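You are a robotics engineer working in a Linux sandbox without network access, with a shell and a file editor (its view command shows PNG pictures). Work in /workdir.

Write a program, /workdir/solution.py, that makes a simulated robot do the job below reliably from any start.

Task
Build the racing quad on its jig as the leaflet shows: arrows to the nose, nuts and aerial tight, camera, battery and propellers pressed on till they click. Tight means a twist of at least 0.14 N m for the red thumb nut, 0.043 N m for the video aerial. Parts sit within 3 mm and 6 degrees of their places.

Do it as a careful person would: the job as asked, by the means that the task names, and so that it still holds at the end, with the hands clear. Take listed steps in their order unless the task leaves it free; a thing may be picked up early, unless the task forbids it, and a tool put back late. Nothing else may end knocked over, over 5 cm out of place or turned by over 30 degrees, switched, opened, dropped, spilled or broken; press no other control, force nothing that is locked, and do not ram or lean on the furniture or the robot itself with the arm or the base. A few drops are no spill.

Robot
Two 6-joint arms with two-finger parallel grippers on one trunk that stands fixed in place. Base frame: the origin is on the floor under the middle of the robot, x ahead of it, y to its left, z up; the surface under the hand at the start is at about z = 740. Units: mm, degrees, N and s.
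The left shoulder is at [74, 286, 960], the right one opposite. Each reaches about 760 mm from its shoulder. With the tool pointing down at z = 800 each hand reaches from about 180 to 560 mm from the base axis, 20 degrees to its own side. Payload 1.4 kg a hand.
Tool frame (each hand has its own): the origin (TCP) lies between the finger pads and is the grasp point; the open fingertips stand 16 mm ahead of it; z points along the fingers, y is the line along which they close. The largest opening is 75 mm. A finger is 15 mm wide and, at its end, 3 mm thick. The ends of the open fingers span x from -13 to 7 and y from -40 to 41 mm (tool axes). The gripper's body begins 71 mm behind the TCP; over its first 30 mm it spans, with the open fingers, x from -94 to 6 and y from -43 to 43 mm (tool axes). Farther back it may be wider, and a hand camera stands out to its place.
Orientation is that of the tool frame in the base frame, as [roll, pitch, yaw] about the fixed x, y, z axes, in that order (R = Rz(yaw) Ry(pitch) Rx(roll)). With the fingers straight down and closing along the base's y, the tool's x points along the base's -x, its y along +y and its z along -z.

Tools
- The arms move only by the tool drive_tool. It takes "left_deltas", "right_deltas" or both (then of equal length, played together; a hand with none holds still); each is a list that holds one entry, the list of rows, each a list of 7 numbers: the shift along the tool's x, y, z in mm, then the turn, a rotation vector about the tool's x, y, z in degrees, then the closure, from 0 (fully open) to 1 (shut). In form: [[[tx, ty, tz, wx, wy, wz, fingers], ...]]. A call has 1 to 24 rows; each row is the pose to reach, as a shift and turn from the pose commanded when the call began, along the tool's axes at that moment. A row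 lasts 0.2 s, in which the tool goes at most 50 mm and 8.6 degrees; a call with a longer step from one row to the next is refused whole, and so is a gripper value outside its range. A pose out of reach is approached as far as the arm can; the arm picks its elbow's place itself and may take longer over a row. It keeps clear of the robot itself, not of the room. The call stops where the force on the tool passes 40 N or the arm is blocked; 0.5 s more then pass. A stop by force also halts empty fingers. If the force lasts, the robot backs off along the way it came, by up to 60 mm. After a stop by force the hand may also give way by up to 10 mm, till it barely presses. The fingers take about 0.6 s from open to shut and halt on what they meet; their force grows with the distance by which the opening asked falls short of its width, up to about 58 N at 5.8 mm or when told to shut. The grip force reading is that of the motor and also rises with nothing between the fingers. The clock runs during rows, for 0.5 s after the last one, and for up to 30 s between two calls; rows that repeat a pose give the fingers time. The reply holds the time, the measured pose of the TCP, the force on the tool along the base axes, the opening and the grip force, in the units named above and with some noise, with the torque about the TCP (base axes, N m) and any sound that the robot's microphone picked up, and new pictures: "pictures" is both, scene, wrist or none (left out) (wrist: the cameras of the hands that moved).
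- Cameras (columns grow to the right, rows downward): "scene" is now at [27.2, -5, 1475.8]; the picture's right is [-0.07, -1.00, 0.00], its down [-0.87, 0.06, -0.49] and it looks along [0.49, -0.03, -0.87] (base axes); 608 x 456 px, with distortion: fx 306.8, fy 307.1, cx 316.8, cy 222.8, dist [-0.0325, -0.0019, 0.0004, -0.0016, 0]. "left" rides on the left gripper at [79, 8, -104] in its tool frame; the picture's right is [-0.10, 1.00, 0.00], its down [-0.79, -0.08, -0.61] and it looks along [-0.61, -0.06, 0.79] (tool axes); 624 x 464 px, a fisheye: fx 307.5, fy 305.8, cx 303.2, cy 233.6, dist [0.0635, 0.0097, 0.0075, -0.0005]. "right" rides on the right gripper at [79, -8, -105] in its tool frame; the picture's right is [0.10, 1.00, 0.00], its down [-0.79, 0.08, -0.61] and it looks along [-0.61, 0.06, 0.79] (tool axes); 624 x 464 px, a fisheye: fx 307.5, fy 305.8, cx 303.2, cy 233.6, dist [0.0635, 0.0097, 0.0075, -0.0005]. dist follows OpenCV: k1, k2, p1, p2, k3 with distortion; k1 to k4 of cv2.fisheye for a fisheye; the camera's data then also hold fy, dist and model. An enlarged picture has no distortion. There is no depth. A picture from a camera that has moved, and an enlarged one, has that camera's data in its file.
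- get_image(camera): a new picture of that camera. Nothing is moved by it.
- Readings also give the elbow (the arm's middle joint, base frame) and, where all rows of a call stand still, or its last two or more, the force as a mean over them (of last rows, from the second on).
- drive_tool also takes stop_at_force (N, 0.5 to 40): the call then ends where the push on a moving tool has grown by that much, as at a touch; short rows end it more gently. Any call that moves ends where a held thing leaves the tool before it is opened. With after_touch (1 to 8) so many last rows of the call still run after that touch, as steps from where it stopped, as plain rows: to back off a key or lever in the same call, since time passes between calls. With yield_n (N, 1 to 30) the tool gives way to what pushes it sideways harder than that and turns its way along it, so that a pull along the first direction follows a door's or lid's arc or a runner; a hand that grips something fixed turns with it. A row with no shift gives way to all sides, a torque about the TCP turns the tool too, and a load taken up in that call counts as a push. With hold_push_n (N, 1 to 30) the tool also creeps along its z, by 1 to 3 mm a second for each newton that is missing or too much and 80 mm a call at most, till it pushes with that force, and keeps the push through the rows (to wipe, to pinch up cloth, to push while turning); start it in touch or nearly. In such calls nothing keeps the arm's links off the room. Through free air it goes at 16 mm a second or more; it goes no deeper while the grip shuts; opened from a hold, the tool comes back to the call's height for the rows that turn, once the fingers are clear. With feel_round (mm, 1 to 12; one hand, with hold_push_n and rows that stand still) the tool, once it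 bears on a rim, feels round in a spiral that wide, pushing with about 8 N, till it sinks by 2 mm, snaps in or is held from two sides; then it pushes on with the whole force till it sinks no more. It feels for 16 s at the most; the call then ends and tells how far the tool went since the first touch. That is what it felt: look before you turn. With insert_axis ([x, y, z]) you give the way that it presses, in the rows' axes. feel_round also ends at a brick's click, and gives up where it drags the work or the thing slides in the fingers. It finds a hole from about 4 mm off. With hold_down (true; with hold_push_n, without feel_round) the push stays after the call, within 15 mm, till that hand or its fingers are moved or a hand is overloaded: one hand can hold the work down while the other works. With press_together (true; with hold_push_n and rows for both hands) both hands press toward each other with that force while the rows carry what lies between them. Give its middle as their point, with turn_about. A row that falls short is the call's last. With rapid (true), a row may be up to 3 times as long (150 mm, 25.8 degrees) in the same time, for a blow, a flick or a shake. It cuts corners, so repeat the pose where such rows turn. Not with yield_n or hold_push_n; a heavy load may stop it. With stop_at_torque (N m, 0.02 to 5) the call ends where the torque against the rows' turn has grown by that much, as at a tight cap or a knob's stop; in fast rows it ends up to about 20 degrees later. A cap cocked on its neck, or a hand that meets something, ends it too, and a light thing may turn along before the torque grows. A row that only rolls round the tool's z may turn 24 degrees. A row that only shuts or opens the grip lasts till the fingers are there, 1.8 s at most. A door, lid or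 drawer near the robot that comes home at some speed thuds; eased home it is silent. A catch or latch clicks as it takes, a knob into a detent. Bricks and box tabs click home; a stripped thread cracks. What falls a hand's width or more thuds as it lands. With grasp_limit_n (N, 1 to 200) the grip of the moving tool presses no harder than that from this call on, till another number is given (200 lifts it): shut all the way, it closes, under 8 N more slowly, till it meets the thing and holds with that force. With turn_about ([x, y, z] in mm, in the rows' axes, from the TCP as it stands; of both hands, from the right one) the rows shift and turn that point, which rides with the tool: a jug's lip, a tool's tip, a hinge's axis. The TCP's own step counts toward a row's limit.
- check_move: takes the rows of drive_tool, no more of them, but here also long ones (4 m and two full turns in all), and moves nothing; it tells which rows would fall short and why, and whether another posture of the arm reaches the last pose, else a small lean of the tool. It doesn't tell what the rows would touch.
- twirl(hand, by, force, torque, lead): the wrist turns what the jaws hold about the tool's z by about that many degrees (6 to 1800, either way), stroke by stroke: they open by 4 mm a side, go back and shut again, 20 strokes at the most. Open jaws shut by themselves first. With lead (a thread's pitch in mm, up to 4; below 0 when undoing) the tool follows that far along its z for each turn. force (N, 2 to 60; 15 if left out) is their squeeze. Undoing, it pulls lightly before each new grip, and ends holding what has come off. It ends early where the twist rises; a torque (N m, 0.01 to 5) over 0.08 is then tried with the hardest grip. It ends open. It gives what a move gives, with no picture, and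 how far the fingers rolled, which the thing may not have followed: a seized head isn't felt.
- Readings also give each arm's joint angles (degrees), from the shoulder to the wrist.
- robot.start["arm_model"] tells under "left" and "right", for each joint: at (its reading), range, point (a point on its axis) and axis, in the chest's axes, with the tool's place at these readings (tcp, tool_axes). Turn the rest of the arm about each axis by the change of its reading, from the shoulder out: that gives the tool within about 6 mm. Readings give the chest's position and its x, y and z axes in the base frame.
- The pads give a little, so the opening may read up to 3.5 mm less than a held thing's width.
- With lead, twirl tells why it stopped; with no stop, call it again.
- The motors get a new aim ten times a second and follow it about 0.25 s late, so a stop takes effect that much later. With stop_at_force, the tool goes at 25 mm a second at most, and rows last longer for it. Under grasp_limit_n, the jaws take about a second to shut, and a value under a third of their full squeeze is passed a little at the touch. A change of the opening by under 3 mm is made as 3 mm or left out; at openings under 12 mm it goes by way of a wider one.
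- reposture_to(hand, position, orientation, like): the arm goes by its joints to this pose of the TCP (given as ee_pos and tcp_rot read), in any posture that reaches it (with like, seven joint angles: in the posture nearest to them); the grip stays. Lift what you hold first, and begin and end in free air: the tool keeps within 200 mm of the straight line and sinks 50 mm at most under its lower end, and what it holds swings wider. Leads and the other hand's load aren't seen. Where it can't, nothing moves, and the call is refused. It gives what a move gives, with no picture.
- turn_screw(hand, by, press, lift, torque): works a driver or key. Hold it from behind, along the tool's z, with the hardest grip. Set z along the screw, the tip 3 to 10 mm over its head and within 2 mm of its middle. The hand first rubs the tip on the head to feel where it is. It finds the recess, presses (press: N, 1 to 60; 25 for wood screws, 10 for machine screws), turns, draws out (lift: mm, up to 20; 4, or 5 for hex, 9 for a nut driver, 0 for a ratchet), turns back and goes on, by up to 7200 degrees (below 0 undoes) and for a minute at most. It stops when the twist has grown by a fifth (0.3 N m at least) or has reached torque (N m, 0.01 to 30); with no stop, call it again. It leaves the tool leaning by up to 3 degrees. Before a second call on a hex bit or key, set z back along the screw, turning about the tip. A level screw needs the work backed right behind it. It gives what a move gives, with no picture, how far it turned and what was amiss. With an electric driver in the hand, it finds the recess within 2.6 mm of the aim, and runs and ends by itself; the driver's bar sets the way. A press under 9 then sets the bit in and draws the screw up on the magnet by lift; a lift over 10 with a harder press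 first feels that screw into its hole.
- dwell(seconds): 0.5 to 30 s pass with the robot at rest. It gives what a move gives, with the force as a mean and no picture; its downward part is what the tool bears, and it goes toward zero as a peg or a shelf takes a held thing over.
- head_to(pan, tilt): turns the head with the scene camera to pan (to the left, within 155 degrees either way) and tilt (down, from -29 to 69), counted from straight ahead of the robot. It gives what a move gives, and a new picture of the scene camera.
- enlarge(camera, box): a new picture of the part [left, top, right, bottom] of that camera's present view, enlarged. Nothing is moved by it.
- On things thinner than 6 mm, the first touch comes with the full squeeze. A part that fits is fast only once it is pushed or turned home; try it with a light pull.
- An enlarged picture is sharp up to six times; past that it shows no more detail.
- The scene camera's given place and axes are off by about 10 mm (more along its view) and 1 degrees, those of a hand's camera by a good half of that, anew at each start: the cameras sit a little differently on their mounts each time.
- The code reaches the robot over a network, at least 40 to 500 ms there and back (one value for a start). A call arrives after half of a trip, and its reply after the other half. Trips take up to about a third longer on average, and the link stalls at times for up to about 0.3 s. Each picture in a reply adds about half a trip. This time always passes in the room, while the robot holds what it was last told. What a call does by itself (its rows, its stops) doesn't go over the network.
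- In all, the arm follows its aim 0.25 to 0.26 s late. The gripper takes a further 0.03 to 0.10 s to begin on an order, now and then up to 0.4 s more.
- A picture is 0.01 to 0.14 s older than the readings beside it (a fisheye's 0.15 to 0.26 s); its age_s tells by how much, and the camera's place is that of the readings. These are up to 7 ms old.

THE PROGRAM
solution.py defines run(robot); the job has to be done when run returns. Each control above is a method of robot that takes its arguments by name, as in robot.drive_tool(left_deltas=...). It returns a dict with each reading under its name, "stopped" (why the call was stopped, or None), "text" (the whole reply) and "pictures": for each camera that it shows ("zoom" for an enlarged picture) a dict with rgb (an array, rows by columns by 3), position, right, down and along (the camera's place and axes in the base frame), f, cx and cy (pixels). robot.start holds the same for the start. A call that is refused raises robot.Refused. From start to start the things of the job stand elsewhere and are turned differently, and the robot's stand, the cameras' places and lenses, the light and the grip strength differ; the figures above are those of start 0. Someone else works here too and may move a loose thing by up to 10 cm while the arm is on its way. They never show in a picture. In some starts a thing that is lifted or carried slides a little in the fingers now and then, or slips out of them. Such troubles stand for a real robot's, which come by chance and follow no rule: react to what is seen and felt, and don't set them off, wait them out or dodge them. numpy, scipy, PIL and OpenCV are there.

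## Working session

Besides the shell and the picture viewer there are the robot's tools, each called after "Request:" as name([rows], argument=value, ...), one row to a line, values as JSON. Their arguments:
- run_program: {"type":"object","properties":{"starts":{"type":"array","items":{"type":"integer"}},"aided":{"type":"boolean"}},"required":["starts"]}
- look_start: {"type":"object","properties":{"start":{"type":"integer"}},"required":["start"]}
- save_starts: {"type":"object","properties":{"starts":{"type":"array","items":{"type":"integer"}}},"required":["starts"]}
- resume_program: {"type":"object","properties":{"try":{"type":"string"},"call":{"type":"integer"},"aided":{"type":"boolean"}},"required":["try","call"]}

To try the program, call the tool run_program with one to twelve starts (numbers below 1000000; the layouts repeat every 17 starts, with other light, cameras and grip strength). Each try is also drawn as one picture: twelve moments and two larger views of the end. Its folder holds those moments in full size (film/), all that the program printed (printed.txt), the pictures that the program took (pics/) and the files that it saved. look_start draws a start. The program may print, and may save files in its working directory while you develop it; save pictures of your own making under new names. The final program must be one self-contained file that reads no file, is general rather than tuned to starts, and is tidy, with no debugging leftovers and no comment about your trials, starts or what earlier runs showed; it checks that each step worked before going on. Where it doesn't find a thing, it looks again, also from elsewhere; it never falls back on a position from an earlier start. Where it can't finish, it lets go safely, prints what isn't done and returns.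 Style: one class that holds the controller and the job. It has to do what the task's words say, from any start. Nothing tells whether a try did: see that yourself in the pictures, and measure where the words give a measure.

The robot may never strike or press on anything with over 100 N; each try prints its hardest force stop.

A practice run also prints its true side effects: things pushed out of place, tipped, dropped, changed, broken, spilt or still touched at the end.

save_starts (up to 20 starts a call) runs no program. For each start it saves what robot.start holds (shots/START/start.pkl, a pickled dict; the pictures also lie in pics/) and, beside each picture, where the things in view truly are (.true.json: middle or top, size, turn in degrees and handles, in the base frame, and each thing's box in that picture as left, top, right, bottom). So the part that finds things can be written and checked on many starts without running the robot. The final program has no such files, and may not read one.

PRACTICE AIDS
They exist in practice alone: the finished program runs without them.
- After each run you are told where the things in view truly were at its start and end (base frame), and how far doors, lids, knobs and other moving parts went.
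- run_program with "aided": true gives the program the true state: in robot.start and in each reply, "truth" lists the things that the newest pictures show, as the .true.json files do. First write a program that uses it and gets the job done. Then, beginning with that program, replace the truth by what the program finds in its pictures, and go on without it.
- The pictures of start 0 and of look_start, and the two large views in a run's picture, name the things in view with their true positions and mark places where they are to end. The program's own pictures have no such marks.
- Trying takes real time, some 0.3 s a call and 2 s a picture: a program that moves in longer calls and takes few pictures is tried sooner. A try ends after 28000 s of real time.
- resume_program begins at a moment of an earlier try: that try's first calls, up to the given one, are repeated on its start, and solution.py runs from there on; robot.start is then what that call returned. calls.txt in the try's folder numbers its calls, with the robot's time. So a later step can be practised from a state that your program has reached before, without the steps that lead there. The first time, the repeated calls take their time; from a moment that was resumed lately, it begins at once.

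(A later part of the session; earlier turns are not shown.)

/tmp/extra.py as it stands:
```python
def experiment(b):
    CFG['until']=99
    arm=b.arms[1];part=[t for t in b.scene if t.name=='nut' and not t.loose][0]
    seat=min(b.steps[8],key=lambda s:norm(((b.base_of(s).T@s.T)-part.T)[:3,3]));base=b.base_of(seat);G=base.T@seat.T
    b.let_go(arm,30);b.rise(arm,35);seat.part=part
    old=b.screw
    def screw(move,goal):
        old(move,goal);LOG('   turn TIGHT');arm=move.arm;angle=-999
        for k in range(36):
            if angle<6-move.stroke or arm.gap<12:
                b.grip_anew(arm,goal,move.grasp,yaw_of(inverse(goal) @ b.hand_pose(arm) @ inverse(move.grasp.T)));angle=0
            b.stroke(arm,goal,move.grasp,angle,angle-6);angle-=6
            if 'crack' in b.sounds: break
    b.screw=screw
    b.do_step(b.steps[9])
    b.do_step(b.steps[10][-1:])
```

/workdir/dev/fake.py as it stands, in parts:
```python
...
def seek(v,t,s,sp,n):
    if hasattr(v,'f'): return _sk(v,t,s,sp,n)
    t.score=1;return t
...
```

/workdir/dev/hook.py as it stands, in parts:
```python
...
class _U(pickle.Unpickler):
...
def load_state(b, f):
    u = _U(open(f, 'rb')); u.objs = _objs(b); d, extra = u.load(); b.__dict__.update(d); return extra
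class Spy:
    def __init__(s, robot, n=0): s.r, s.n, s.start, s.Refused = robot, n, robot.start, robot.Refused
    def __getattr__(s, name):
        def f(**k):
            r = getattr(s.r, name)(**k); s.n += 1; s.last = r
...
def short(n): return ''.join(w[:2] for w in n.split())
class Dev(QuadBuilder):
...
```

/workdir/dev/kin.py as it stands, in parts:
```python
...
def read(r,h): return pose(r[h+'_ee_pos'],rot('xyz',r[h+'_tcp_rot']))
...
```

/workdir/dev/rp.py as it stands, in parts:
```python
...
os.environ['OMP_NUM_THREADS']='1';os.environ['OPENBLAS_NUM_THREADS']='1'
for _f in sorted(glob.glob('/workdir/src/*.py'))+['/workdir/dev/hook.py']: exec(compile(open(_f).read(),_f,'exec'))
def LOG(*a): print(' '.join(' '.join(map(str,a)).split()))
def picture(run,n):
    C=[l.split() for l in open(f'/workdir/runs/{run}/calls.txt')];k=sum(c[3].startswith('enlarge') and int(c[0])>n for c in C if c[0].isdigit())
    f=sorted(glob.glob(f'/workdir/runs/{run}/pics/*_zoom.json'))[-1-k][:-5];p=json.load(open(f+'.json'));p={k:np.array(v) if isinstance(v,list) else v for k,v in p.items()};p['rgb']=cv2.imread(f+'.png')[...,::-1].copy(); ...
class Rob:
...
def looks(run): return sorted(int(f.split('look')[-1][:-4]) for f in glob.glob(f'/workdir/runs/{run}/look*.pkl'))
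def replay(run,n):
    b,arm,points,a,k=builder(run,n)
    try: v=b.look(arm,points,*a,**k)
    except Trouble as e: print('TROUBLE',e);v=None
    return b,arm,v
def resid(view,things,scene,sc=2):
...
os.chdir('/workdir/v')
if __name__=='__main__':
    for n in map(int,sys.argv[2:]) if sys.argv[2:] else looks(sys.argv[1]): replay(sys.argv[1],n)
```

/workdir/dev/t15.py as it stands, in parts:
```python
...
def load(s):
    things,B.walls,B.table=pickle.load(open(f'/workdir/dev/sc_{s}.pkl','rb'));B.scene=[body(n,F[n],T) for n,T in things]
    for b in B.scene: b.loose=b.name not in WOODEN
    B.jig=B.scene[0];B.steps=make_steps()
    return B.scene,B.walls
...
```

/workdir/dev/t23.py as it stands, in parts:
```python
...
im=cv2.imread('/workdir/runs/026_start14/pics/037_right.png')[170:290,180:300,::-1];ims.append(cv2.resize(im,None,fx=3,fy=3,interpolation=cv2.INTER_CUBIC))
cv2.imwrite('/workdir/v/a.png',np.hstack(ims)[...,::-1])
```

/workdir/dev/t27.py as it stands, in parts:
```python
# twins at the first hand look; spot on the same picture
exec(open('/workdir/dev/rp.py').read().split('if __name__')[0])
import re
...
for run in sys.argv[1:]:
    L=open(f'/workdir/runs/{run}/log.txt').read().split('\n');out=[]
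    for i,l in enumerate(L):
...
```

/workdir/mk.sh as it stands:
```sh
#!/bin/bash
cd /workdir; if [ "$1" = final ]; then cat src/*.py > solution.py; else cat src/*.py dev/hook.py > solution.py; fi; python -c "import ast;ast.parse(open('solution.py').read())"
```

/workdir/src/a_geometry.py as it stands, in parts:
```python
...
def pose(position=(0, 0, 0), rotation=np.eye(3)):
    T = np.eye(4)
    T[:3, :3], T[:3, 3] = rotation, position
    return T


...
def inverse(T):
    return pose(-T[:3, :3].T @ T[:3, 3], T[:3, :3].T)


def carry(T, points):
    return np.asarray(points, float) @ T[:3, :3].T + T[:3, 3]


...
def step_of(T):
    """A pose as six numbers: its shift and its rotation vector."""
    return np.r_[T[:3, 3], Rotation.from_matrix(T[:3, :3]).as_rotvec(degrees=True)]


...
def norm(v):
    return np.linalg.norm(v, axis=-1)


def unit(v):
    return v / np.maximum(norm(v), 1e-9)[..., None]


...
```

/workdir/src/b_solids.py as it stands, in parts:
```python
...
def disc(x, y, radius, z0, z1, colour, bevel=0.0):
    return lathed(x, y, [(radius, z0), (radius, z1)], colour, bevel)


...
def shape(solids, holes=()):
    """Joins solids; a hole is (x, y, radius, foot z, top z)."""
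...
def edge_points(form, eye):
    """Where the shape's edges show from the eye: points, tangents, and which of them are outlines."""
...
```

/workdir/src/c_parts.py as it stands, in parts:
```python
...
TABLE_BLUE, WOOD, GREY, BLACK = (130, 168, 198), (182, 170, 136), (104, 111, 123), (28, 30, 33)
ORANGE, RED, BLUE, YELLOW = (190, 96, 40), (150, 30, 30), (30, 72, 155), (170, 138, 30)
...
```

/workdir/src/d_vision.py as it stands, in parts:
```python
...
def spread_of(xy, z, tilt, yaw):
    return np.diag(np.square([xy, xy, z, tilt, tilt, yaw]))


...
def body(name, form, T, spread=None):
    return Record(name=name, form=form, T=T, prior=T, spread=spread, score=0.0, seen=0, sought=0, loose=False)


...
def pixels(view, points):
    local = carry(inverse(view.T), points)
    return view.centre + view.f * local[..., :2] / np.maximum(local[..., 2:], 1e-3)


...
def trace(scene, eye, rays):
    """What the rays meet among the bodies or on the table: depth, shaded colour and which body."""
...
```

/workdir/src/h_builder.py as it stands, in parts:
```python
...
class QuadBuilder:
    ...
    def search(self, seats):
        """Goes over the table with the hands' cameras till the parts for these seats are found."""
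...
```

```bash
cd /workdir; cat > /tmp/n1.py <<'E'
exec(open('/workdir/dev/rp.py').read().split('if __name__')[0])
ims=[]
for n in (336,341,347):
    b,arm,v=replay('030_start23',n)
    part=arm.held or [t for t in b.scene if t.name=='nut' and t.score>.3][0]
    v.riders=v.riders[:1]
    others=[t for t in b.scene if t is not part]
    im=resid(v,[part,v.riders[0][0]],others,3);c=(pixels(v,carry(part.T,part.form.middle))*3).astype(int)
    c=np.clip(c,300,im.shape[0]-300)
    ims.append(im[c[1]-300:c[1]+300,c[0]-300:c[0]+300])
    if arm.held: print(step_of(arm.grip),step_of(arm.first_grip),part.score,part.sought)
cv2.imwrite('/workdir/v/a.png',np.hstack(ims)[...,::-1])
E
python /tmp/n1.py; grep -n "pick nut" -A32 runs/028_start23/log.txt | cut -c1-200 | head -50
```

```text
336 LOOK f879 0.6s tip [ 0. -0.2 0.1 -0. 0.1 -0. ] ji55 bopl27 puar73 nu65 ca2
341 LOOK f885 1.3s tip [ 0.6 -0.2 0.9 -0. -0.2 -0.1] ji46 topl74 bopl36 grar56 grar40 puar68 rebo53 blbo42 yebo31 nu40 sl98 grip [ 0.3 -0.1 -1.4 0.1 -1.3 0. ] SLID
[   4.4   -0.2   24.4 -177.    -0.1   31.9] [   4.4   -0.2   24.4 -177.    -0.1   31.9] 0.3968253968253968 63
347 LOOK f866 1.2s tip [ 0. 0.1 -0.1 -0.1 -0. 0. ] ji65 topl76 bopl48 grar62 grar52 puar64 rebo57 blbo36 yebo48 nu8 sl91 grip [-0. 0. 0. -0. 0. 0.]
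[   4.2   -0.1   24.3 -177.1   -0.1   31.8] [   4.4   -0.2   24.4 -177.    -0.1   31.9] 0.08 25
381: pick nut left cost 5.6 final w 19.4 at [ 5. -0. 23.] pitch 22 22 open 35.4 28.4 stroke 105.0 from [389.  46. 740.] to [411. 205. 809.]
382-  268 drive l n24  [389.6  37.1 829. ] F [-2.  2. -0.] o 36.1 g 0.1  
383-  269 drive l n1  [394.1  33.2 827.2] F [ 2. -2. -1.] o 36.1 g 0.1  
384-  270 drive l n10  [393.6  33.3 805.2] F [-0.  0.  1.] o 36.1 g 0.1  
385-   miss [1.6 0.9 1.2] [-0.7 -0.4  0.2] r416
386-  271 LOOK f552 0.4s tip [-0.2 -1.1  0.6  0.   0.1  0.1] ji83 tr96 topl88 bopl49 grar67 grar62 puar71 rebo30 nu77 ca55 sl76
387-  272 drive l n15  [393.1  34.6 763.8] F [ 0. -0.  0.] o 36.1 g 0.1  
388-   miss [0.2 0.5 0.4] [-0.5 -0.2  0.1] r417
389-  273 LOOK f882 0.6s tip [-0.1 -0.5  0.8  0.   0.1 -0.1] ji51 bopl30 puar81 nu60 ca12
390-  274 drive l n1 grasp_lim=45.0 [393.3  34.3 763.2] F [ 0. -0.  0.] o 18.7 g 42.5  
391-  275 drive l n5  [391.8  35.3 803.3] F [-0. -0. -0.] o 18.7 g 42.8  
392-  276 drive l n20  [410.  197.3 868.3] F [ 0. -0. -0.] o 18.5 g 42.5  
393-  277 drive l n10  [411.2 199.3 842.9] F [1. 0. 1.] o 18.5 g 42.4  
394-   miss [-1.4 -2.5 -1.6] [ 0.1 -0.3  0.4] r358
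395-  278 LOOK f875 1.2s tip [ 0.8 -0.4  0.3 -0.1 -0.2 -0.1] ji61 topl74 bopl46 grar58 grar58 puar64 rebo58 blbo47 yebo28 nu33 sl88 grip [-0.2 -0.  -0.3  0.1 -0.5 -0. ] 
396-  279 drive l n15  [413.1 195.9 830. ] F [-3.  0.  4.] o 18.5 g 42.5  
397-  280 LOOK f882 1.1s tip [-0.2 -0.  -0.3  0.  -0.   0.1] ji59 topl67 bopl38 grar67 grar47 puar65 rebo56 blbo39 yebo47 nu30 sl100 grip [-0.1 -0.1 -0.   0.  -0.3  0. ] 
398- at [-1.3  0.3  3.8  0.1  0.8  0.2]
399- ON
400-  281 drive l n7  [413.8 194.8 830.4] F [-2.  0.  5.] o 18.5 g 42.7  
401-  282 LOOK f882 1.1s tip [ 0.1  1.6 -0.  -0.1 -0.  -0.2] ji73 topl72 bopl46 grar68 grar48 puar66 rebo54 blbo37 yebo57 nu31 sl98 grip [-0.  0. -0.  0.  0. -0.] 
402- at [-1.4  0.3  3.6 -0.1  0.8  0.9]
403-  283 drive l n15 stop_at_t=0.1 [417.3 197.3 833.3] F [-1.  1.  0.] o 18.5 g 42.2  
404-   turn 0 -105 lag 0.5 Tz 0.01 o 18.5 [ 0.9 -0.7 -0.1] 
405-  284 drive l n1  [416.7 195.7 833.2] F [ 0. -0. -1.] o 29.4 g 0.2  
406-  285 drive l n10 rapid=True [413.4 193.6 855.8] F [-0.  0.  0.] o 29.4 g 0.0  
407-  286 drive l n10  [414.6 193.1 830.6] F [1. 0. 1.] o 29.4 g 0.1  
408-   miss [1.2 1.3 0.6] [-0.4 -0.3  0.2] r361
409-  287 drive l n1 grasp_lim=45.0 [413.7 194.7 830.4] F [ 0. -1.  1.] o 17.6 g 42.5  
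410-  288 drive l n15 stop_at_t=0.1 [416.5 196.4 832.8] F [-1. -1. -0.] o 17.6 g 41.7  
411-   turn 0 -105 lag 0.5 Tz 0.02 o 17.6 [-0.   0.   0.3] 
412-  289 drive l n1  [416.1 195.6 832.8] F [ 1. -0.  0.] o 29.6 g 0.1  
413-  290 drive l n10 rapid=True [411.9 194.7 855.9] F [ 2.  0. -0.] o 29.6 g 0.0  
--
569: pick nut right cost 7.3 final w 19.4 at [-6.  0. 22.] pitch 32 32 open 35.4 35.4 stroke 90.0 from [ 412. -245.  740.] to [412. 101. 809.]
570-  398 drive l n11  [ 297.8  340.2 1125.3] F [ 0. -0.  1.] o 28.8 g 0.1  
571-  399 drive r n12  [ 409.  -247.6  824. ] F [ 2. -0.  0.] o 35.3 g 0.1  
572-  400 drive r n10  [ 409.4 -247.2  800.9] F [0. 0. 0.] o 35.3 g 0.0  
573-   miss [-0.6  3.8 -0. ] [ 0.4 -0.1 -0.1] r354
574-  401 LOOK f466 0.1s tip [ 0.   1.1 -0.5 -0.1  0.2  0. ] nu75
575-  402 drive r n15  [ 411.4 -253.1  760.8] F [-1. -0.  2.] o 35.3 g 0.1  
576-   miss [ 0.4 -1.2 -0.5] [ 0.5 -0.1 -0.2] r354
577-  403 LOOK f875 0.3s tip [-0.   0.5 -0.1 -0.1  0.  -0. ] nu47
578-  404 drive r n17  [ 411.2 -252.   761.3] F [-1.  0.  0.] o 35.3 g 0.2  
579-   miss [ 0.8  0.5 -0. ] [ 0.5 -0.3 -0.1] r353
580-  405 LOOK f877 0.4s tip [-0.2  0.3  0.  -0.   0.  -0. ] nu51
581-  406 drive r n1 grasp_lim=45.0 [ 409.1 -251.9  761.9] F [-0.  0.  0.] o 18.7 g 45.9  
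582-  407 drive r n5  [ 405.7 -251.4  804.1] F [-0.  1. -1.] o 18.7 g 46.1  
583-  408 drive r n24  [ 428.3 -148.2  828. ] F [-0. -1. -1.] o 18.7 g 45.9  
584-  409 drive r n24  [438.4 -46.  851.7] F [ 1.  0. -1.] o 18.7 g 45.7  
```

View /workdir/v/a.png

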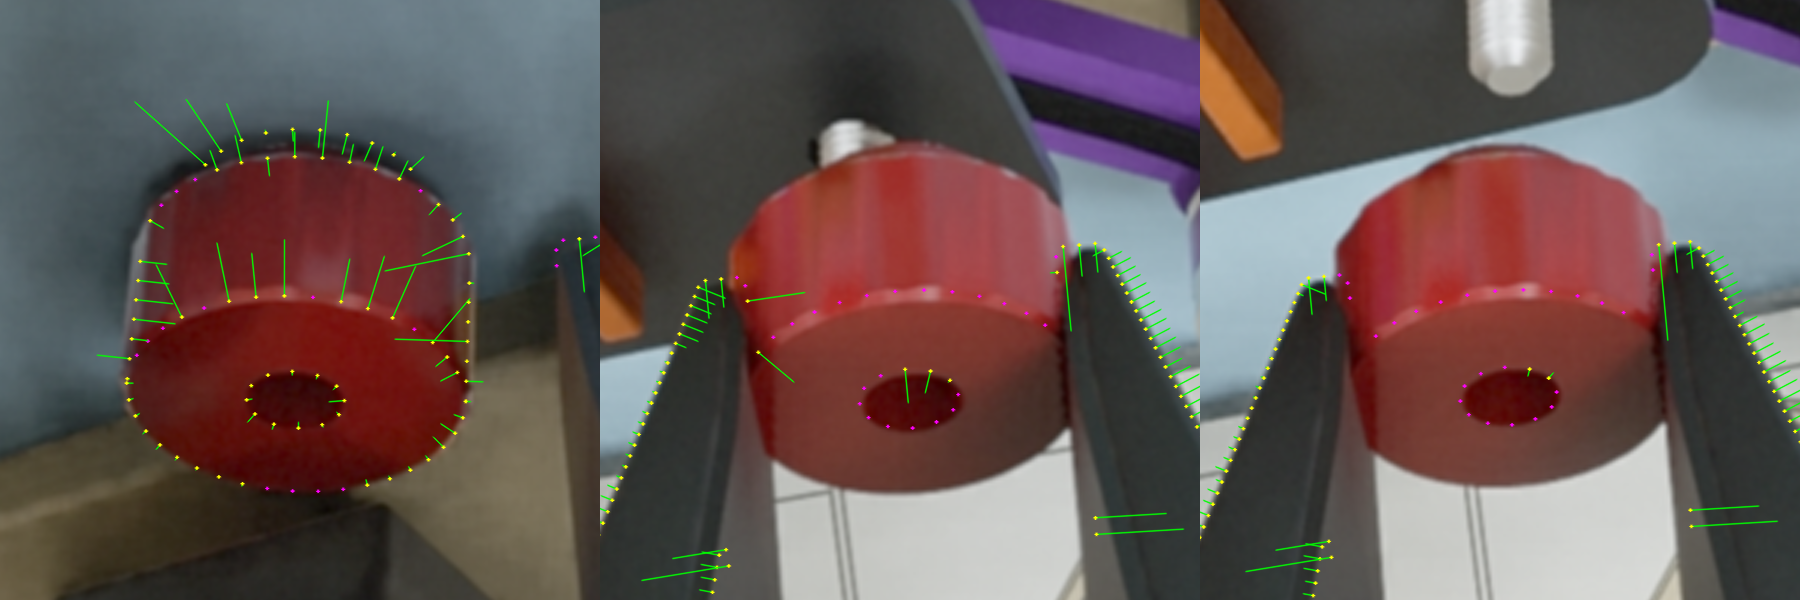

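```bash
cd /workdir; cat > /tmp/n2.py <<'E'
exec(open('/workdir/dev/rp.py').read().split('if __name__')[0])
b,arm,v=replay('030_start23',347)
thing=arm.held;view=v;v.riders=v.riders[:1];scene=[t for t in b.scene if t is not thing]
eye = view.T[:3, 3]
edge = edge_points(thing.form, carry(inverse(thing.T), eye))
print(len(edge.usable),edge.usable.sum(),(edge.usable&edge.outline).sum())
index = np.nonzero(edge.usable & edge.outline)[0]
points, across = carry(thing.T, edge.points[index]), edge.across[index] @ thing.T[:3, :3].T
distance = norm(points - eye)
gap = np.maximum(1.5 * distance / view.f, 0.35 + 0.45 * edge.bevel[index])
sides = np.vstack([points - across * gap[:, None], points + across * gap[:, None]])
sc=[thing]+scene+[v.riders[0][0]]
depth, colour, owner = trace(sc, eye, unit(sides - eye))
depth=depth.reshape(2,-1)-distance;owner=owner.reshape(2,-1)
for k in range(0,len(index),4): print(edge.points[index[k]],depth[:,k],owner[:,k],sc[owner[1,k]].name)
print(np.linalg.det(thing.T[:3,:3]),np.linalg.det(arm.grip[:3,:3]),np.linalg.det(arm.mount[:3,:3]),np.linalg.det(view.T[:3,:3]))
E
python /tmp/n2.py; cat src/a_geometry.py | sed -n 1,90p
```

```text
347 LOOK f866 1.2s tip [ 0. 0.1 -0.1 -0.1 -0. 0. ] ji65 topl76 bopl48 grar62 grar52 puar64 rebo57 blbo36 yebo48 nu8 sl91 grip [-0. 0. 0. -0. 0. 0.]
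178 137 99
[7.1 0.  0. ] [149.6  30. ] [-1  4] top plate
[4.4 5.6 0. ] [153.1 151.7] [-1 -1] hand
[ 3.1 -6.4  0. ] [152.9 151.7] [-1 -1] hand
[ 6.9 -1.6  0. ] [149.5  30. ] [-1  4] top plate
[-4.4  5.6  4.1] [-16.2 -15.6] [0 0] nut
[-7.1  0.   4.1] [-16.5 -15.7] [0 0] nut
[-4.4 -5.6  4.1] [-15.7 -15.6] [0 0] nut
[0.3 7.1 0.7] [159.2 159.4] [-1 -1] hand
[0.3 7.1 3.4] [-9.5 -8.8] [0 0] nut
[9.1 3.  4.2] [159.7 157. ] [-1 -1] hand
[5.5 8.  4.3] [164.7 162.9] [-1 -1] hand
[ 1.2 -9.6  4.4] [167.2 166.7] [-1 -1] hand
[ 6.7 -6.9  4.2] [161.2 158.8] [-1 -1] hand
[ 9.5 -1.5  4.2] [158.6 155.8] [-1 -1] hand
[-4.8  8.3 13.9] [210.5   0.2] [-1 23] hand
[-8.8  3.8 13.9] [215.8 220. ] [-1 -1] hand
[-9.3 -2.3 13.9] [215.4 219.6] [-1 -1] hand
[-6.1 -7.5 13.9] [209.5 212.8] [-1 -1] hand
[-0.4 -9.7 13.7] [ -7.2 -12.7] [23 23] hand
[-0.4 -9.7  6.2] [-8.3 -8.4] [23 23] hand
[-0.4 -9.7  9.1] [-10. -10.] [23 23] hand
[-0.4 -9.7 11.9] [-11.1 -11.6] [23 23] hand
[ 2.4  1.4 14. ] [-0.4  5.7] [0 0] nut
[ 2.4 -1.4 14. ] [-0.4  6. ] [0 0] nut
[-2.8  0.   0. ] [-16.6 -16.1] [0 0] nut
0.9985279972046076 0.9988222243181594 0.9998527021238118 0.9998527021238125
"""Builds the racing quad on its jig.

Every part is known as a small solid model.  The head camera finds the parts; the hand
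cameras fit the models to the edges in their pictures, which tells where a part lies, how
it sits in the fingers and where its seat is.  The same fits keep correcting the arms'
readings.  Lengths are in mm, angles in degrees, poses are 4 x 4 matrices.
"""
from copy import copy
from itertools import product
from types import SimpleNamespace as Record

import cv2
import numpy as np
from scipy.spatial import ConvexHull
from scipy.spatial.transform import Rotation

cv2.setNumThreads(1)

# ---------------------------------------------------------------- poses

UP = np.array([0.0, 0.0, 1.0])
TABLE_Z = 740.0


def turn(axes, degrees):
    return Rotation.from_euler(axes, degrees, degrees=True).as_matrix()


def pose(position=(0, 0, 0), rotation=np.eye(3)):
    T = np.eye(4)
    T[:3, :3], T[:3, 3] = rotation, position
    return T


def flat(x, y, z, yaw=0.0):
    return pose((x, y, z), turn("z", yaw))


def inverse(T):
    return pose(-T[:3, :3].T @ T[:3, 3], T[:3, :3].T)


def carry(T, points):
    return np.asarray(points, float) @ T[:3, :3].T + T[:3, 3]


def shifted(T, shift):
    return pose(shift) @ T


def raised(T, height):
    return shifted(T, (0, 0, height))


def step_of(T):
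    """A pose as six numbers: its shift and its rotation vector."""
    return np.r_[T[:3, 3], Rotation.from_matrix(T[:3, :3]).as_rotvec(degrees=True)]


def pose_of(step):
    return pose(step[:3], Rotation.from_rotvec(step[3:], degrees=True).as_matrix())


def yaw_of(T):
    return np.degrees(np.arctan2(T[1, 0], T[0, 0]))


def tilt_of(T):
    return np.degrees(np.arccos(np.clip(T[2, 2], -1, 1)))


def wrap(angle, period=360.0):
    return (angle + period / 2) % period - period / 2


def norm(v):
    return np.linalg.norm(v, axis=-1)


def unit(v):
    return v / np.maximum(norm(v), 1e-9)[..., None]


def dot(a, b):
    return (a * b).sum(-1)
```

```bash
cd /workdir; : > dev/extra.py; echo '{}' > dev/cfg.json
./ed <<'E'
sub('d_','''    return pose(picture["position"], np.array([picture["right"], picture["down"], picture["along"]]).T)
''','''    axes = np.array([picture["right"], picture["down"], picture["along"]]).T
    return pose(picture["position"], Rotation.from_matrix(axes).as_matrix())
''')
E
python - <<'E'
s=open('/workdir/dev/hook.py').read()
s=s.replace("""b.__dict__.update(d); return extra""","""b.__dict__.update(d)
    for r in [*b.scene, *b.arms]:
        for k, v in vars(r).items():
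            if getattr(v, 'shape', 0) == (4, 4): setattr(r, k, pose(v[:3, 3], Rotation.from_matrix(v[:3, :3]).as_matrix()))
    return extra""")
open('/workdir/dev/hook.py','w').write(s)
E
./mk.sh; python /tmp/n1.py; grep -n "Rotation\.\|stitch" src/f_finding.py | head; cat runs/030_start23/pics/$(ls runs/030_start23/pics | grep json | tail -1)
python - <<'E'
exec(open('/workdir/dev/rp.py').read().split('if __name__')[0])
for run in ('028_start20','028_start21','028_start22','028_start23'):
    out=[]
    for n in looks(run):
        b=Dev.__new__(Dev) if 0 else None
        u=_U(open(f'/workdir/runs/{run}/look{n}.pkl','rb'))
        class O(dict):
            def __missing__(s,k): return None
        u.objs=O();d,e=u.load()
        for a in d['arms']:
            if a.held: out.append((a.held.name,round((np.linalg.det(a.grip[:3,:3])-1)*1e4)))
    print(run,[f'{short(n)}{x}' for n,x in out if abs(x)>6])
E
```

```text
336 LOOK f879 0.6s tip [-0. -0.1 0.1 -0. 0.1 -0. ] ji57 bopl27 puar73 nu65 ca2
341 LOOK f885 1.3s tip [ 0.7 -0.2 0.8 -0. -0.2 -0.1] ji46 topl74 bopl37 grar56 grar40 puar68 rebo53 blbo42 yebo31 nu38 sl98 grip [ 0.5 -0.1 -1.6 0.2 -1.2 0. ] SLID
[   4.5   -0.2   24.2 -177.    -0.1   32. ] [   4.5   -0.2   24.2 -177.    -0.1   32. ] 0.38461538461538464 65
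347 LOOK f866 1.2s tip [ 0.1 0.1 -0.1 -0.1 -0. 0. ] ji64 topl75 bopl48 grar62 grar52 puar64 rebo57 blbo36 yebo48 nu34 sl91 grip [ 0.3 0. -0. 0. -0. -0. ]
[   4.4   -0.1   24.3 -177.1   -0.    31.7] [   4.4   -0.2   24.4 -177.    -0.1   31.9] 0.3384615384615385 65
100:def stitch(pictures):
{"position": [302.6, 230.8, 909.4], "right": [0.3207, 0.9463, 0.0397], "down": [0.4421, -0.1866, 0.8774], "along": [0.8377, -0.2638, -0.4783], "f": 866.5, "cx": 296.0, "cy": 488.4, "age_s": 0.227}028_start20 ['bopl22', 'bopl22', 'bopl22', 'puar9', 'puar9', 'grar9', 'grar9', 'puar9', 'puar9', 'grar9', 'grar9', 'grar9', 'grar9', 'rebo22', 'rebo22', 'rebo22', 'blbo9', 'blbo9', 'yebo9', 'yebo9', 'ca22', 'ca22', 'ca22', 'sl22', 'sl22', 'sl22', 'sl22', 'sl22', 'sl22', 'topl22', 'topl22', 'topl22', 'nu22', 'nu43', 'nu43', 'nu22', 'nu22', 'nu22', 'ae22', 'ae22', 'ae22', 'pupr9', 'pupr9', 'pupr9', 'ba9', 'ba9', 'ba9', 'grpr9', 'grpr9', 'grpr9', 'pupr9', 'pupr9', 'pupr9', 'pupr9', 'grpr9', 'grpr9', 'grpr9', 'grpr9']
028_start21 ['bopl11', 'bopl11', 'puar11', 'puar11', 'grar11', 'grar11', 'grar23', 'puar11', 'puar11', 'grar11', 'grar11', 'rebo11', 'rebo11', 'blbo11', 'blbo11', 'ca11', 'ca-9', 'nu11', 'nu23', 'nu23', 'nu-9', 'nu-9', 'nu-9', 'ae11', 'ae11', 'ae11', 'pupr11', 'pupr11', 'pupr11', 'grpr11', 'grpr11', 'grpr23', 'pupr11', 'pupr11', 'pupr11', 'grpr11', 'grpr23', 'grpr23', 'ba11', 'ba11', 'ba23', 'ba23', 'ba23', 'ba23']
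028_start22 ['bopl-12', 'bopl-12', 'puar13', 'puar13', 'grar13', 'grar13', 'puar13', 'puar13', 'grar13', 'grar13', 'rebo-12', 'rebo-12', 'rebo-12', 'blbo-12', 'blbo-12', 'blbo-12', 'yebo13', 'yebo26', 'yebo26', 'ca-12', 'ca-12', 'ca-24', 'ca-24', 'sl-12', 'sl-12', 'sl-24', 'sl-24', 'sl-24', 'sl-12', 'sl-12', 'sl-12', 'topl-12', 'topl-12', 'topl-12', 'topl-12', 'topl-12', 'nu-12', 'nu-12', 'nu-12', 'nu-12', 'nu-24', 'nu-24', 'nu-37', 'nu-49', 'nu-49', 'nu-49', 'ae-12', 'ae-12', 'ae-12', 'ae-12', 'pupr13', 'pupr13', 'grpr13', 'grpr13', 'grpr13', 'ba13', 'ba26', 'ba39', 'pupr13', 'pupr26', 'pupr26', 'grpr13', 'grpr13', 'grpr13']
028_start23 ['topl-12', 'topl-12', 'nu10', 'nu10', 'grpr-12', 'grpr-12']
```

View /workdir/v/a.png

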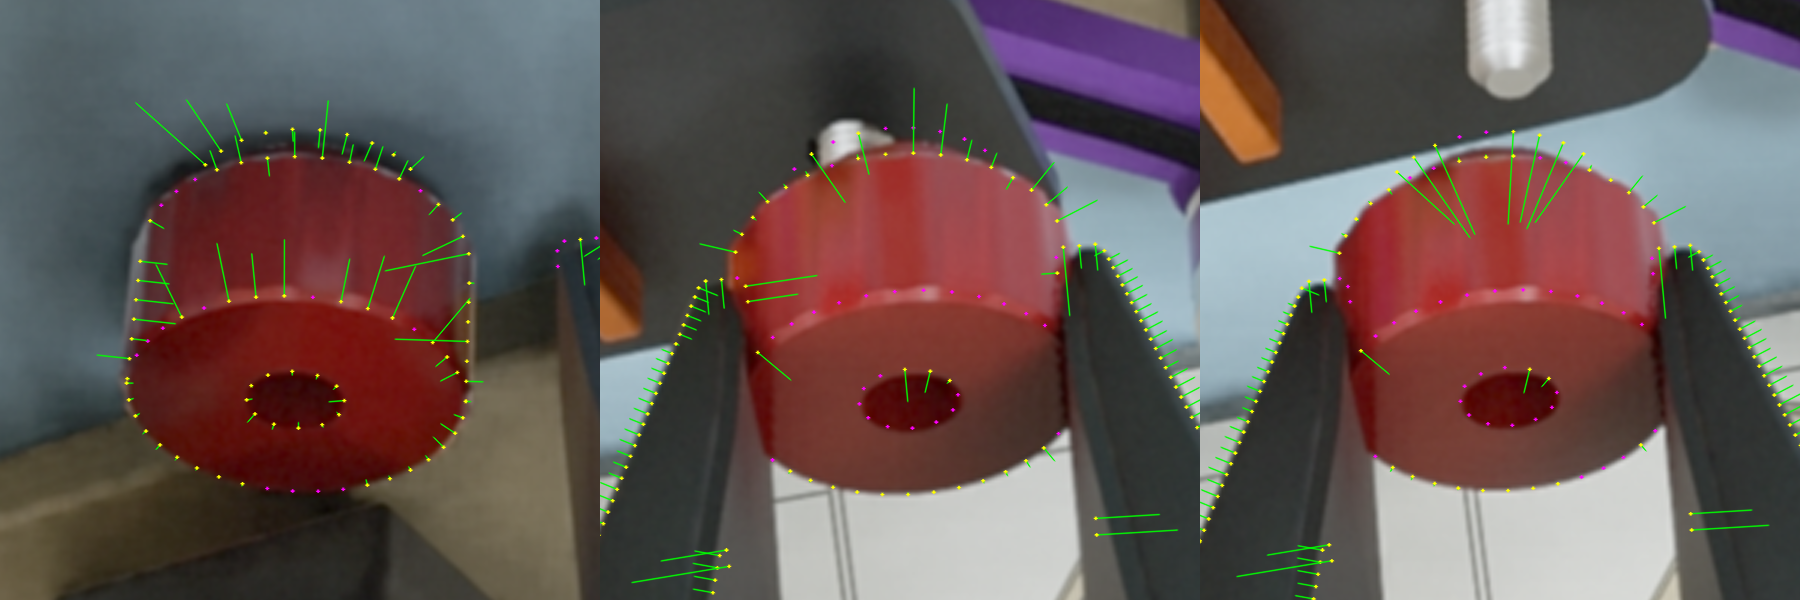

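```bash
cd /workdir; cat > /tmp/n3.py <<'E'
exec(open('/workdir/dev/rp.py').read().split('if __name__')[0])
def LOG(*a):pass
ims=[]
for run in ('028_start20','028_start21','028_start22','028_start23'):
    L=open(f'/workdir/runs/{run}/log.txt').read().split('\n');on=False;ns=[]
    for l in L:
        if l.startswith(' pick'): on='nut' in l
        if on and 'LOOK' in l: ns.append(int(l.split()[0]))
    for n in ns[2::3][:6]:
        b,arm,v=replay(run,n)
        nuts=[t for t in b.scene if t.name=='nut' and t.sought>15]
        if not nuts: continue
        part=arm.held or min(nuts,key=lambda t:norm(t.T[:3,3]-v.T[:3,3]))
        c=pixels(v,carry(part.T,part.form.middle));s=v.f/norm(part.T[:3,3]-v.T[:3,3])*15
        M=np.array([[150/s,0,150-c[0]*150/s],[0,150/s,150-c[1]*150/s]])
        im=cv2.warpAffine((np.clip(v.rgb/255,0,1)**.6*255).astype('u1'),M,(300,300),flags=cv2.INTER_CUBIC)
        cv2.putText(im,f'{run[-2:]} {n} {part.score:.2f}',(3,15),0,.5,(255,255,0))
        ims.append(im)
ims=ims[:18];ims+=[ims[0]*0]*(18-len(ims))
cv2.imwrite('/workdir/v/a.png',np.vstack([np.hstack(ims[k:k+6]) for k in (0,6,12)])[...,::-1])
E
python /tmp/n3.py
```

```text
(no output)
```

View /workdir/v/a.png

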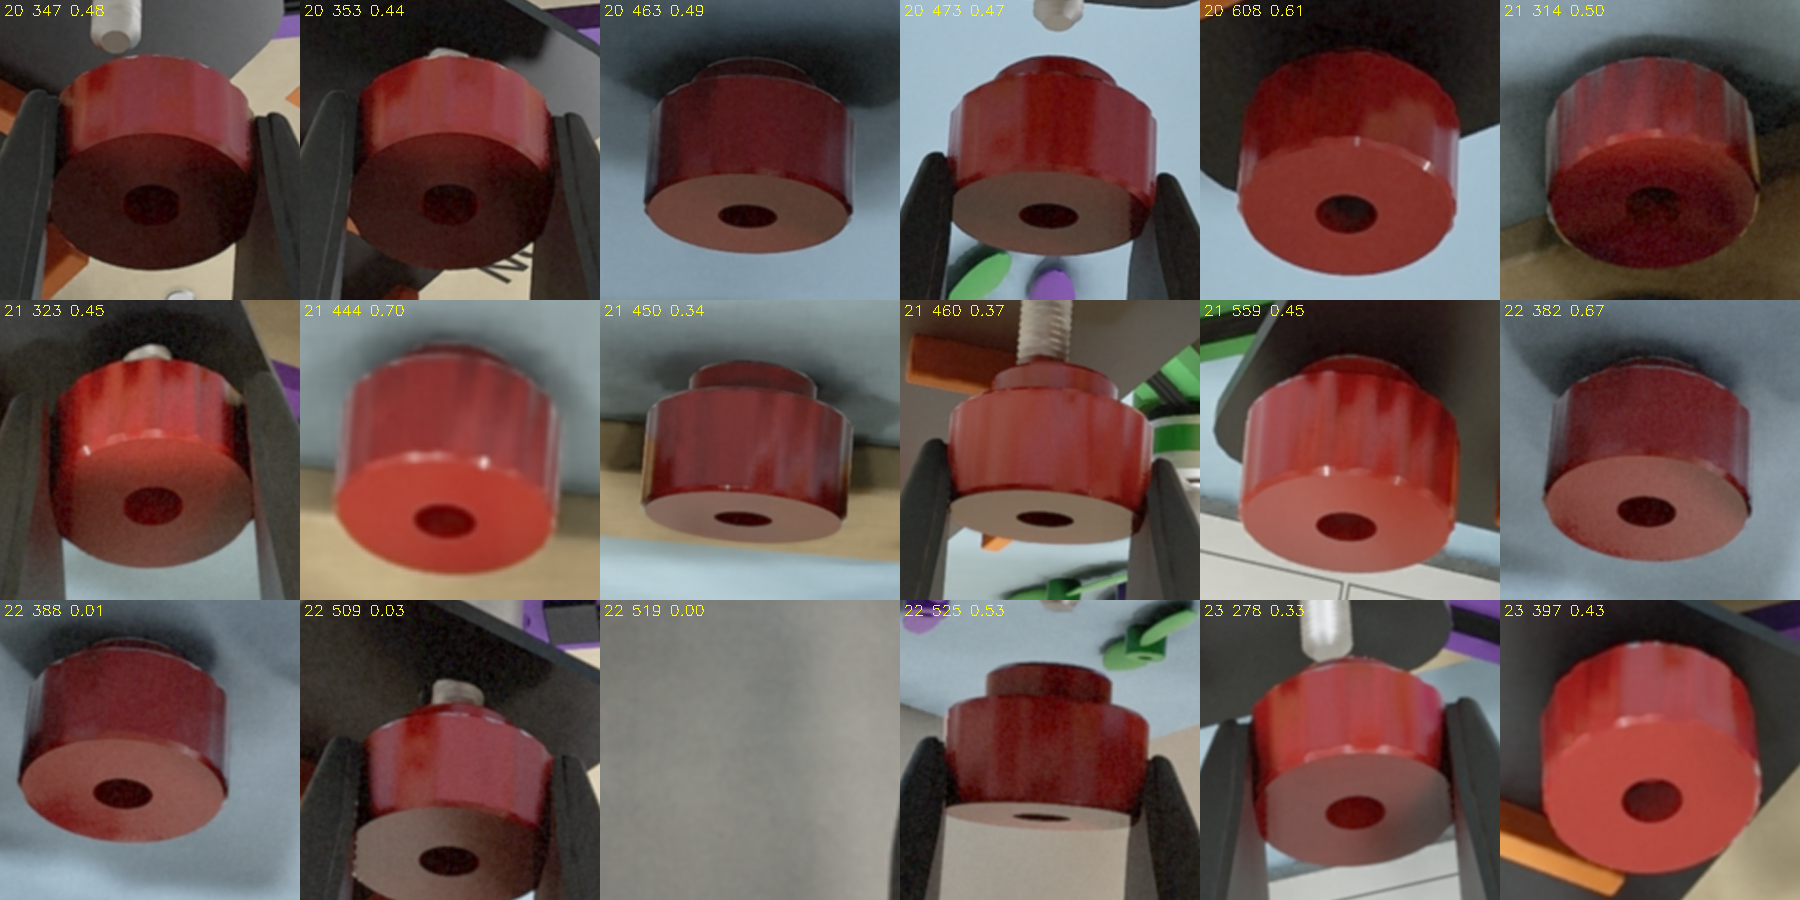

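```bash
cd /workdir; grep -n -E "^  (388|509|519|382) " runs/028_start22/log.txt | cut -c1-200; python dev/rp.py 028_start22 388 509 519
cat > /tmp/n4.py <<'E'
exec(open('/workdir/dev/rp.py').read().split('if __name__')[0])
def LOG(*a):pass
name=sys.argv[1];cases=[]
for run in ('028_start20','028_start21','028_start22','028_start23'):
    L=open(f'/workdir/runs/{run}/log.txt').read().split('\n');on=False;ns=[]
    for l in L:
        if l.startswith(' pick'): on=name in l
        if on and 'LOOK' in l: ns.append(int(l.split()[0]))
    for n in ns:
        b,arm,v=replay(run,n)
        c=[t for t in b.scene if t.name==name and t.sought>15]
        if not c or not v.placed: continue
        part=arm.held or min(c,key=lambda t:norm(t.T[:3,3]-v.T[:3,3]))
        if part.score<.25: print('low',run,n,part.score);continue
        v.riders=v.riders[:1];cases.append((v,copy(part),[t for t in b.scene if t is not part]))
def test(form):
    S=[]
    for v,p,o in cases:
        f=seek(v,body(p.name,form,p.T),o,spread_of(1,1,1,1),1);S.append(f.score)
    return np.mean(S)
exec(sys.argv[2])
E
python /tmp/n4.py nut "
def F(r=6.2,h=4.1,R=9.7,H=14,bev=.3,c=RED,hole=2.8): return shape([disc(0,0,r,0,h,c),disc(0,0,R,h,H,RED,bev)],[(0,0,hole,0,H)])
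print(len(cases),test(nut_shape()))
for k in [{},dict(r=5.8),dict(r=6.6),dict(c=(100,20,20)),dict(R=9.9),dict(R=10.1),dict(H=13.5),dict(H=14.5),dict(h=3.6),dict(h=4.6),dict(bev=0),dict(bev=.6),dict(hole=2.6),dict(hole=3)]: print(k,'%.3f'%test(F(**k)))
"
```

```text
525:  382 LOOK f880 1.4s tip [ 0.6  0.8  1.3  0.2  0.1 -0.3] ji91 topl70 bopl48 grar58 puar62 puar67 rebo32 blbo16 yebo26 pupr94 nu39 ca55 sl97 grar69 grip [ 0.   0.1 -0.1 -0.  -0.1 -0. ] 
534:  388 LOOK f892 1.5s tip [ 0.6 -0.7  0.3  0.1  0.   0.1] ji85 topl67 bopl37 grar53 puar62 puar72 rebo30 blbo16 yebo23 nu41 ca58 sl87 grar71 grip [ 0.1  0.  -0.2  0.   0.3 -0. ] SLID
711:  509 LOOK f888 0.2s tip [-0.3 -0.  -0.3  0.   0.1 -0. ] nu58
723:  519 LOOK f886 1.0s tip [ 0.7 -0.5  0.3  0.  -0.   0.1] topl60 bopl71 yebo44 grpr65 grpr51 pupr91 pupr68 nu52 grip [ 0.4  0.1  0.   0.1 -1.7 -0.1] SLID
388 LOOK f891 0.5s tip [-0.3 0. 0.1 -0. -0.1 0.2] ji52 bopl49 grar0 nu1 grip [ 0.3 0. 0.2 -0.1 0.3 0. ]
509 LOOK f892 1.1s tip [ 0.7 -0.4 0.7 0.1 0.1 -0.1] ji60 topl55 bopl28 grar59 puar54 puar69 rebo35 blbo13 yebo25 nu3 ca55 sl95 grar64
519 LOOK f482 0.1s tip [-0. 0. -0. 0. 0. 0.] nu0 grip [ 0.2 -0.1 0.2 0.1 -0. -0. ]
low 028_start22 384 0.015151515151515152
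low 028_start22 388 0.014705882352941176
low 028_start22 504 0.02564102564102564
low 028_start22 507 0.02564102564102564
low 028_start22 509 0.02564102564102564
low 028_start22 517 0.0
low 028_start22 746 0.09722222222222222
55 0.4923227402639725
{} 0.524
{'r': 5.8} 0.547
{'r': 6.6} 0.491
{'c': (100, 20, 20)} 0.523
{'R': 9.9} 0.542
{'R': 10.1} 0.478
{'H': 13.5} 0.478
{'H': 14.5} 0.489
{'h': 3.6} 0.541
{'h': 4.6} 0.480
{'bev': 0} 0.542
{'bev': 0.6} 0.512
{'hole': 2.6} 0.517
{'hole': 3} 0.508
```

```bash
cd /workdir; sed -i "s#f=sorted(glob.glob(f'/workdir/runs/{run}/pics/\*_zoom.json'))#f=sorted(glob.glob(f'/workdir/runs/{run}/pics/*_zoom.json'),key=lambda s:int(s.split('/')[-1].split('_')[0]))#" dev/rp.py; python dev/rp.py 028_start22 388; ls runs/028_start22/pics | tail -3
./ed <<'E'
sub('c_p','disc(0, 0, 7.1, 0, 4.1, BLACK), disc(0, 0, 9.7, 4.1, 14, RED, 0.3)','disc(0, 0, 6, 0, 3.9, RED), disc(0, 0, 9.85, 3.9, 14, RED, 0.1)')
E
python - <<'E'
import re
for run in ('028_start20','028_start21','028_start22','028_start23'):
    on=False;line=''
    for l in open(f'/workdir/runs/{run}/log.txt'):
        if l.startswith(' pick'):
            if line: print(line)
            on=bool(re.search('camera|battery|prop',l)) and 'final' in l;line=(run[-2:]+' '+' '.join(l.split()[1:4])[:16]+' p'+l.split('pitch')[1].split()[1]) if on else ''
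        if on and l.startswith(' at'): line+=' ['+' '.join(l[5:].replace(']','').split()[:3])+']'
        if on and 'stop_at_f' in l: line+=' P'+l.split('stop_at_f=')[1].split()[0]+':'+re.search(r'F \[(.*?)\]',l)[1].replace('.','').replace('  ',' ')+(' SNAP' if 'snap' in l else '')
        if on and 'stop_at_f' not in l and 'snap' in l: line+=' snap-early'
    print(line)
E
```

```text
388 LOOK f892 1.2s tip [ 0.7 -0.8 0.3 0.1 0. 0.1] ji85 topl67 bopl37 grar53 puar62 puar72 rebo28 blbo17 yebo23 nu42 ca57 sl87 grar71 grip [ 0. -0. -0.2 0. 0.3 -0. ] SLID
993_zoom.png
999_zoom.json
999_zoom.png
20 camera right cos p12
20 camera right cos p22 [-1.4 -0.2 3.6] [-0.7 0.5 1.7] P20:0 0 0 SNAP
20 purple propeller p12 [0.7 -1.3 1.6] [1. -1.6 1.5] P20: 0 -0 -0 SNAP
20 battery left cos p12 [0.5 -0.4 2.3] [-0.3 -0.5 1.7] P20:-2 0 0 SNAP
20 green propeller  p0 [0.3 -1. 2.2] [0.9 -0.8 1.3] P20: 2 -2 2 SNAP
20 purple propeller p1 [1.8 -0.9 9.3] [0.1 1.2 2.] [0.2 1.3 1.7] P20: 1 -0 -0 SNAP
20 green propeller  p32 [2.4 0.2 9.4] [0.5 2.5 2.5] [1.5 1. 1.8] P20:-1 1 1 P27: 1 -1 1 P34: 2 -1 -1 SNAP
21 camera right cos p22 [2.4 -0.1 6.5] [-0.3 0.3 2.] P20:2 1 1 SNAP
21 purple propeller p22 [0.7 0.8 2.1] [2.1 0.7 1.2] P20: 0 -1 0 SNAP
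21 green propeller  p22 [-0.3 0.2 2.6] [0.6 -0.1 2.] P20: 1 -0 -2 SNAP
21 purple propeller p-21 [0.4 -0.7 2.7] [0.3 -1.5 2.3] P20: 0 -1 -1 SNAP
21 green propeller  p32 [2. 0.5 2.3] [2.2 -0.1 1.8] P20: 1 0 -0 P27: 0 -0 1 P34: 2 -1 1
21 green propeller  p32 [-3.2 0.6 1.1] P20: 1 -1 0 P27:2 0 2 P34: 0 -0 1
21 green propeller  p46
21 green propeller  p40
21 green propeller  p40 [0.8 0.8 -1.6] P20:0 1 0 P27: 1 0 -0 SNAP
21 battery left cos p22 [-1.8 -0.1 4.9] [-2. -0.1 4.7] [-2.3 -0.1 4.6] [-2.3 -0.2 4.5] P20: 1 -0 0 P27:-1 1 0 P34:0 1 1
21 battery left cos p32 [-0.5 0.5 0.8] P20:-2 2 -0 SNAP
22 camera right cos p12 [1. 0.5 6.6] [-0.4 0.4 2.1] P20: 1 1 -0 SNAP
22 purple propeller p0 [1. -0.4 1.] [1.4 -0.3 0.3] P20:-0 0 -0 SNAP
22 green propeller  p22 [1.3 -1.1 2.2] [2.9 -1.3 0.7] P20: 2 -1 0 P27:1 0 1 P34: 0 -0 2 SNAP
22 battery left cos p0 [-0.5 -0.4 1.1] [0.4 -0.8 2.3] P20:-0 -0 -2 SNAP
22 purple propeller p0 [-0.2 3.1 3.4] [0.2 3.5 2.9] P20:-0 -0 -0 SNAP
22 green propeller  p46 [2.3 -2.1 4.4] [3.4 -3. 3.2] P20:0 0 1 SNAP
23 camera left cost p0 [2.2 -0.2 11.9] [0.6 0.6 12.4] [2.5 -0. 12.] [1.5 -0.3 11.8] [2.6 0. 12.1] [2.1 2.2 12.6] [-0.2 1.3 12.5] [2.2 -1.1 4.5] [1.4 -0.9 1.4] P20: 0 -0 -0 SNAP
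23 green propeller  p12 [-0.7 -0.5 7.9] [1.6 0.5 1.] [1.8 0.1 0.9] P20:-1 1 1 SNAP
23 purple propeller p12 [1.7 -0.2 0.4] [2.1 -0.5 -0.1] P20: 0 -1 -1 SNAP
23 battery left cos p0 [0.2 -0.1 2.7] [0.3 0.5 2.1] P20: 1 1 -2 SNAP
23 purple propeller p0 [0.5 1. 0.9] [0.6 1. 1.] P20: 0 -0 -1 SNAP
23 green propeller  p32 [1.3 2.6 2.2] [2.4 -1.6 1.3] P20:0 0 1 SNAP
```

```bash
cd /workdir; ls v | head -80 | tr '\n' ' '; ls . dev; cat NOTES* 2>/dev/null | head -30
```

```text
a.png b.png c.png d.png look116.pkl look118.pkl look122.pkl look124.pkl look128.pkl look134.pkl look136.pkl look141.pkl look142.pkl look143.pkl look149.pkl look153.pkl look155.pkl look161.pkl look163.pkl look170.pkl look175.pkl look183.pkl look186.pkl look189.pkl look192.pkl look202.pkl look205.pkl look206.pkl look212.pkl look220.pkl look222.pkl look228.pkl look245.pkl look246.pkl look259.pkl look264.pkl look271.pkl look273.pkl look276.pkl look278.pkl look280.pkl look282.pkl look29.pkl look310.pkl look312.pkl look314.pkl look319.pkl look320.pkl look321.pkl look323.pkl look324.pkl look325.pkl look336.pkl look337.pkl look339.pkl look341.pkl look347.pkl look349.pkl look351.pkl look353.pkl look369.pkl look371.pkl look373.pkl look375.pkl look377.pkl look382.pkl look384.pkl look386.pkl look388.pkl look397.pkl look40.pkl look400.pkl look401.pkl look403.pkl look405.pkl look413.pkl look415.pkl look417.pkl look419.pkl look440.pkl .:
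at.sh
dev
ed
lg.sh
lq.sh
mk.sh
mont.py
old
pics
runs
shots
sm.sh
solution.py
src
src_v
start0
v

dev:
ba.py
ba9.pkl
ba9b.pkl
ba9c.pkl
bake.py
cfg.json
dry_resume.py
e1.py
e2.py
e3.py
e4.py
ed.py
ed1.py
extra.py
fake.py
hook.py
kin.py
lib.py
ortho.py
par.json
rp.py
sc_0.pkl
sc_026_start14.pkl
sc_026_start2.pkl
sc_026_start7.pkl
sc_026_start9.pkl
sc_1.pkl
sc_10.pkl
sc_11.pkl
sc_12.pkl
sc_13.pkl
sc_14.pkl
sc_15.pkl
sc_2.pkl
sc_3.pkl
sc_4.pkl
sc_5.pkl
sc_6.pkl
sc_7.pkl
sc_8.pkl
sc_9.pkl
scenes.pkl
t1.py
t10.py
t11.py
t12.py
t13.py
t14.py
t15.py
t16.py
t17.py
t18.py
t19.py
t2.py
t20.py
t21.py
t22.py
t23.py
t24.py
t25.py
t26.py
t27.py
t3.py
t4.py
t5.py
t6.py
t7.py
t8.py
t9.py
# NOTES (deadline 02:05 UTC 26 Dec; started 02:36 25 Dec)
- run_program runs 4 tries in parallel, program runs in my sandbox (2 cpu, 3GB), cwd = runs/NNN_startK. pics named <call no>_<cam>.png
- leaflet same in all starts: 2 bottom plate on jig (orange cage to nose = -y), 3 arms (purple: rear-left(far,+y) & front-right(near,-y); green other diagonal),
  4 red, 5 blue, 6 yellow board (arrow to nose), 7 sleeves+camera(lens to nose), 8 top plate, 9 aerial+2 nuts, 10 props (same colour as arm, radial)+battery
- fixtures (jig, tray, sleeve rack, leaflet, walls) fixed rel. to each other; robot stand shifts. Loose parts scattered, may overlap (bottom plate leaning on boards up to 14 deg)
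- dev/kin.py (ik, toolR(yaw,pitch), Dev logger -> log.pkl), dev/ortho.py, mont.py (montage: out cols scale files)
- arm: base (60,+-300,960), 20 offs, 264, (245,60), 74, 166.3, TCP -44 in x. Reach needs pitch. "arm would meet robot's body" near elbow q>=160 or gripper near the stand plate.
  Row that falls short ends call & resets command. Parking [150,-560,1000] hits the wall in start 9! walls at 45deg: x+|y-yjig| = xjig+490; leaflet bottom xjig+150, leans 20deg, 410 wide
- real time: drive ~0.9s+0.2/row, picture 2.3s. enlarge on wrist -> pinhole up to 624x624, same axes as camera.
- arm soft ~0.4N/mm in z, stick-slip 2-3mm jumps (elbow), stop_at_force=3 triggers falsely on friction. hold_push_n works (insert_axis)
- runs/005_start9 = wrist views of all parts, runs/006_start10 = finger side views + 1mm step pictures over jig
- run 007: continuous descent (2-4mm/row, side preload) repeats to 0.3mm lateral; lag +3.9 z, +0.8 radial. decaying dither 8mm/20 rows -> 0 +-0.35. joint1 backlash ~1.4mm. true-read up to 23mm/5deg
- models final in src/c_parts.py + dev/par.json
```

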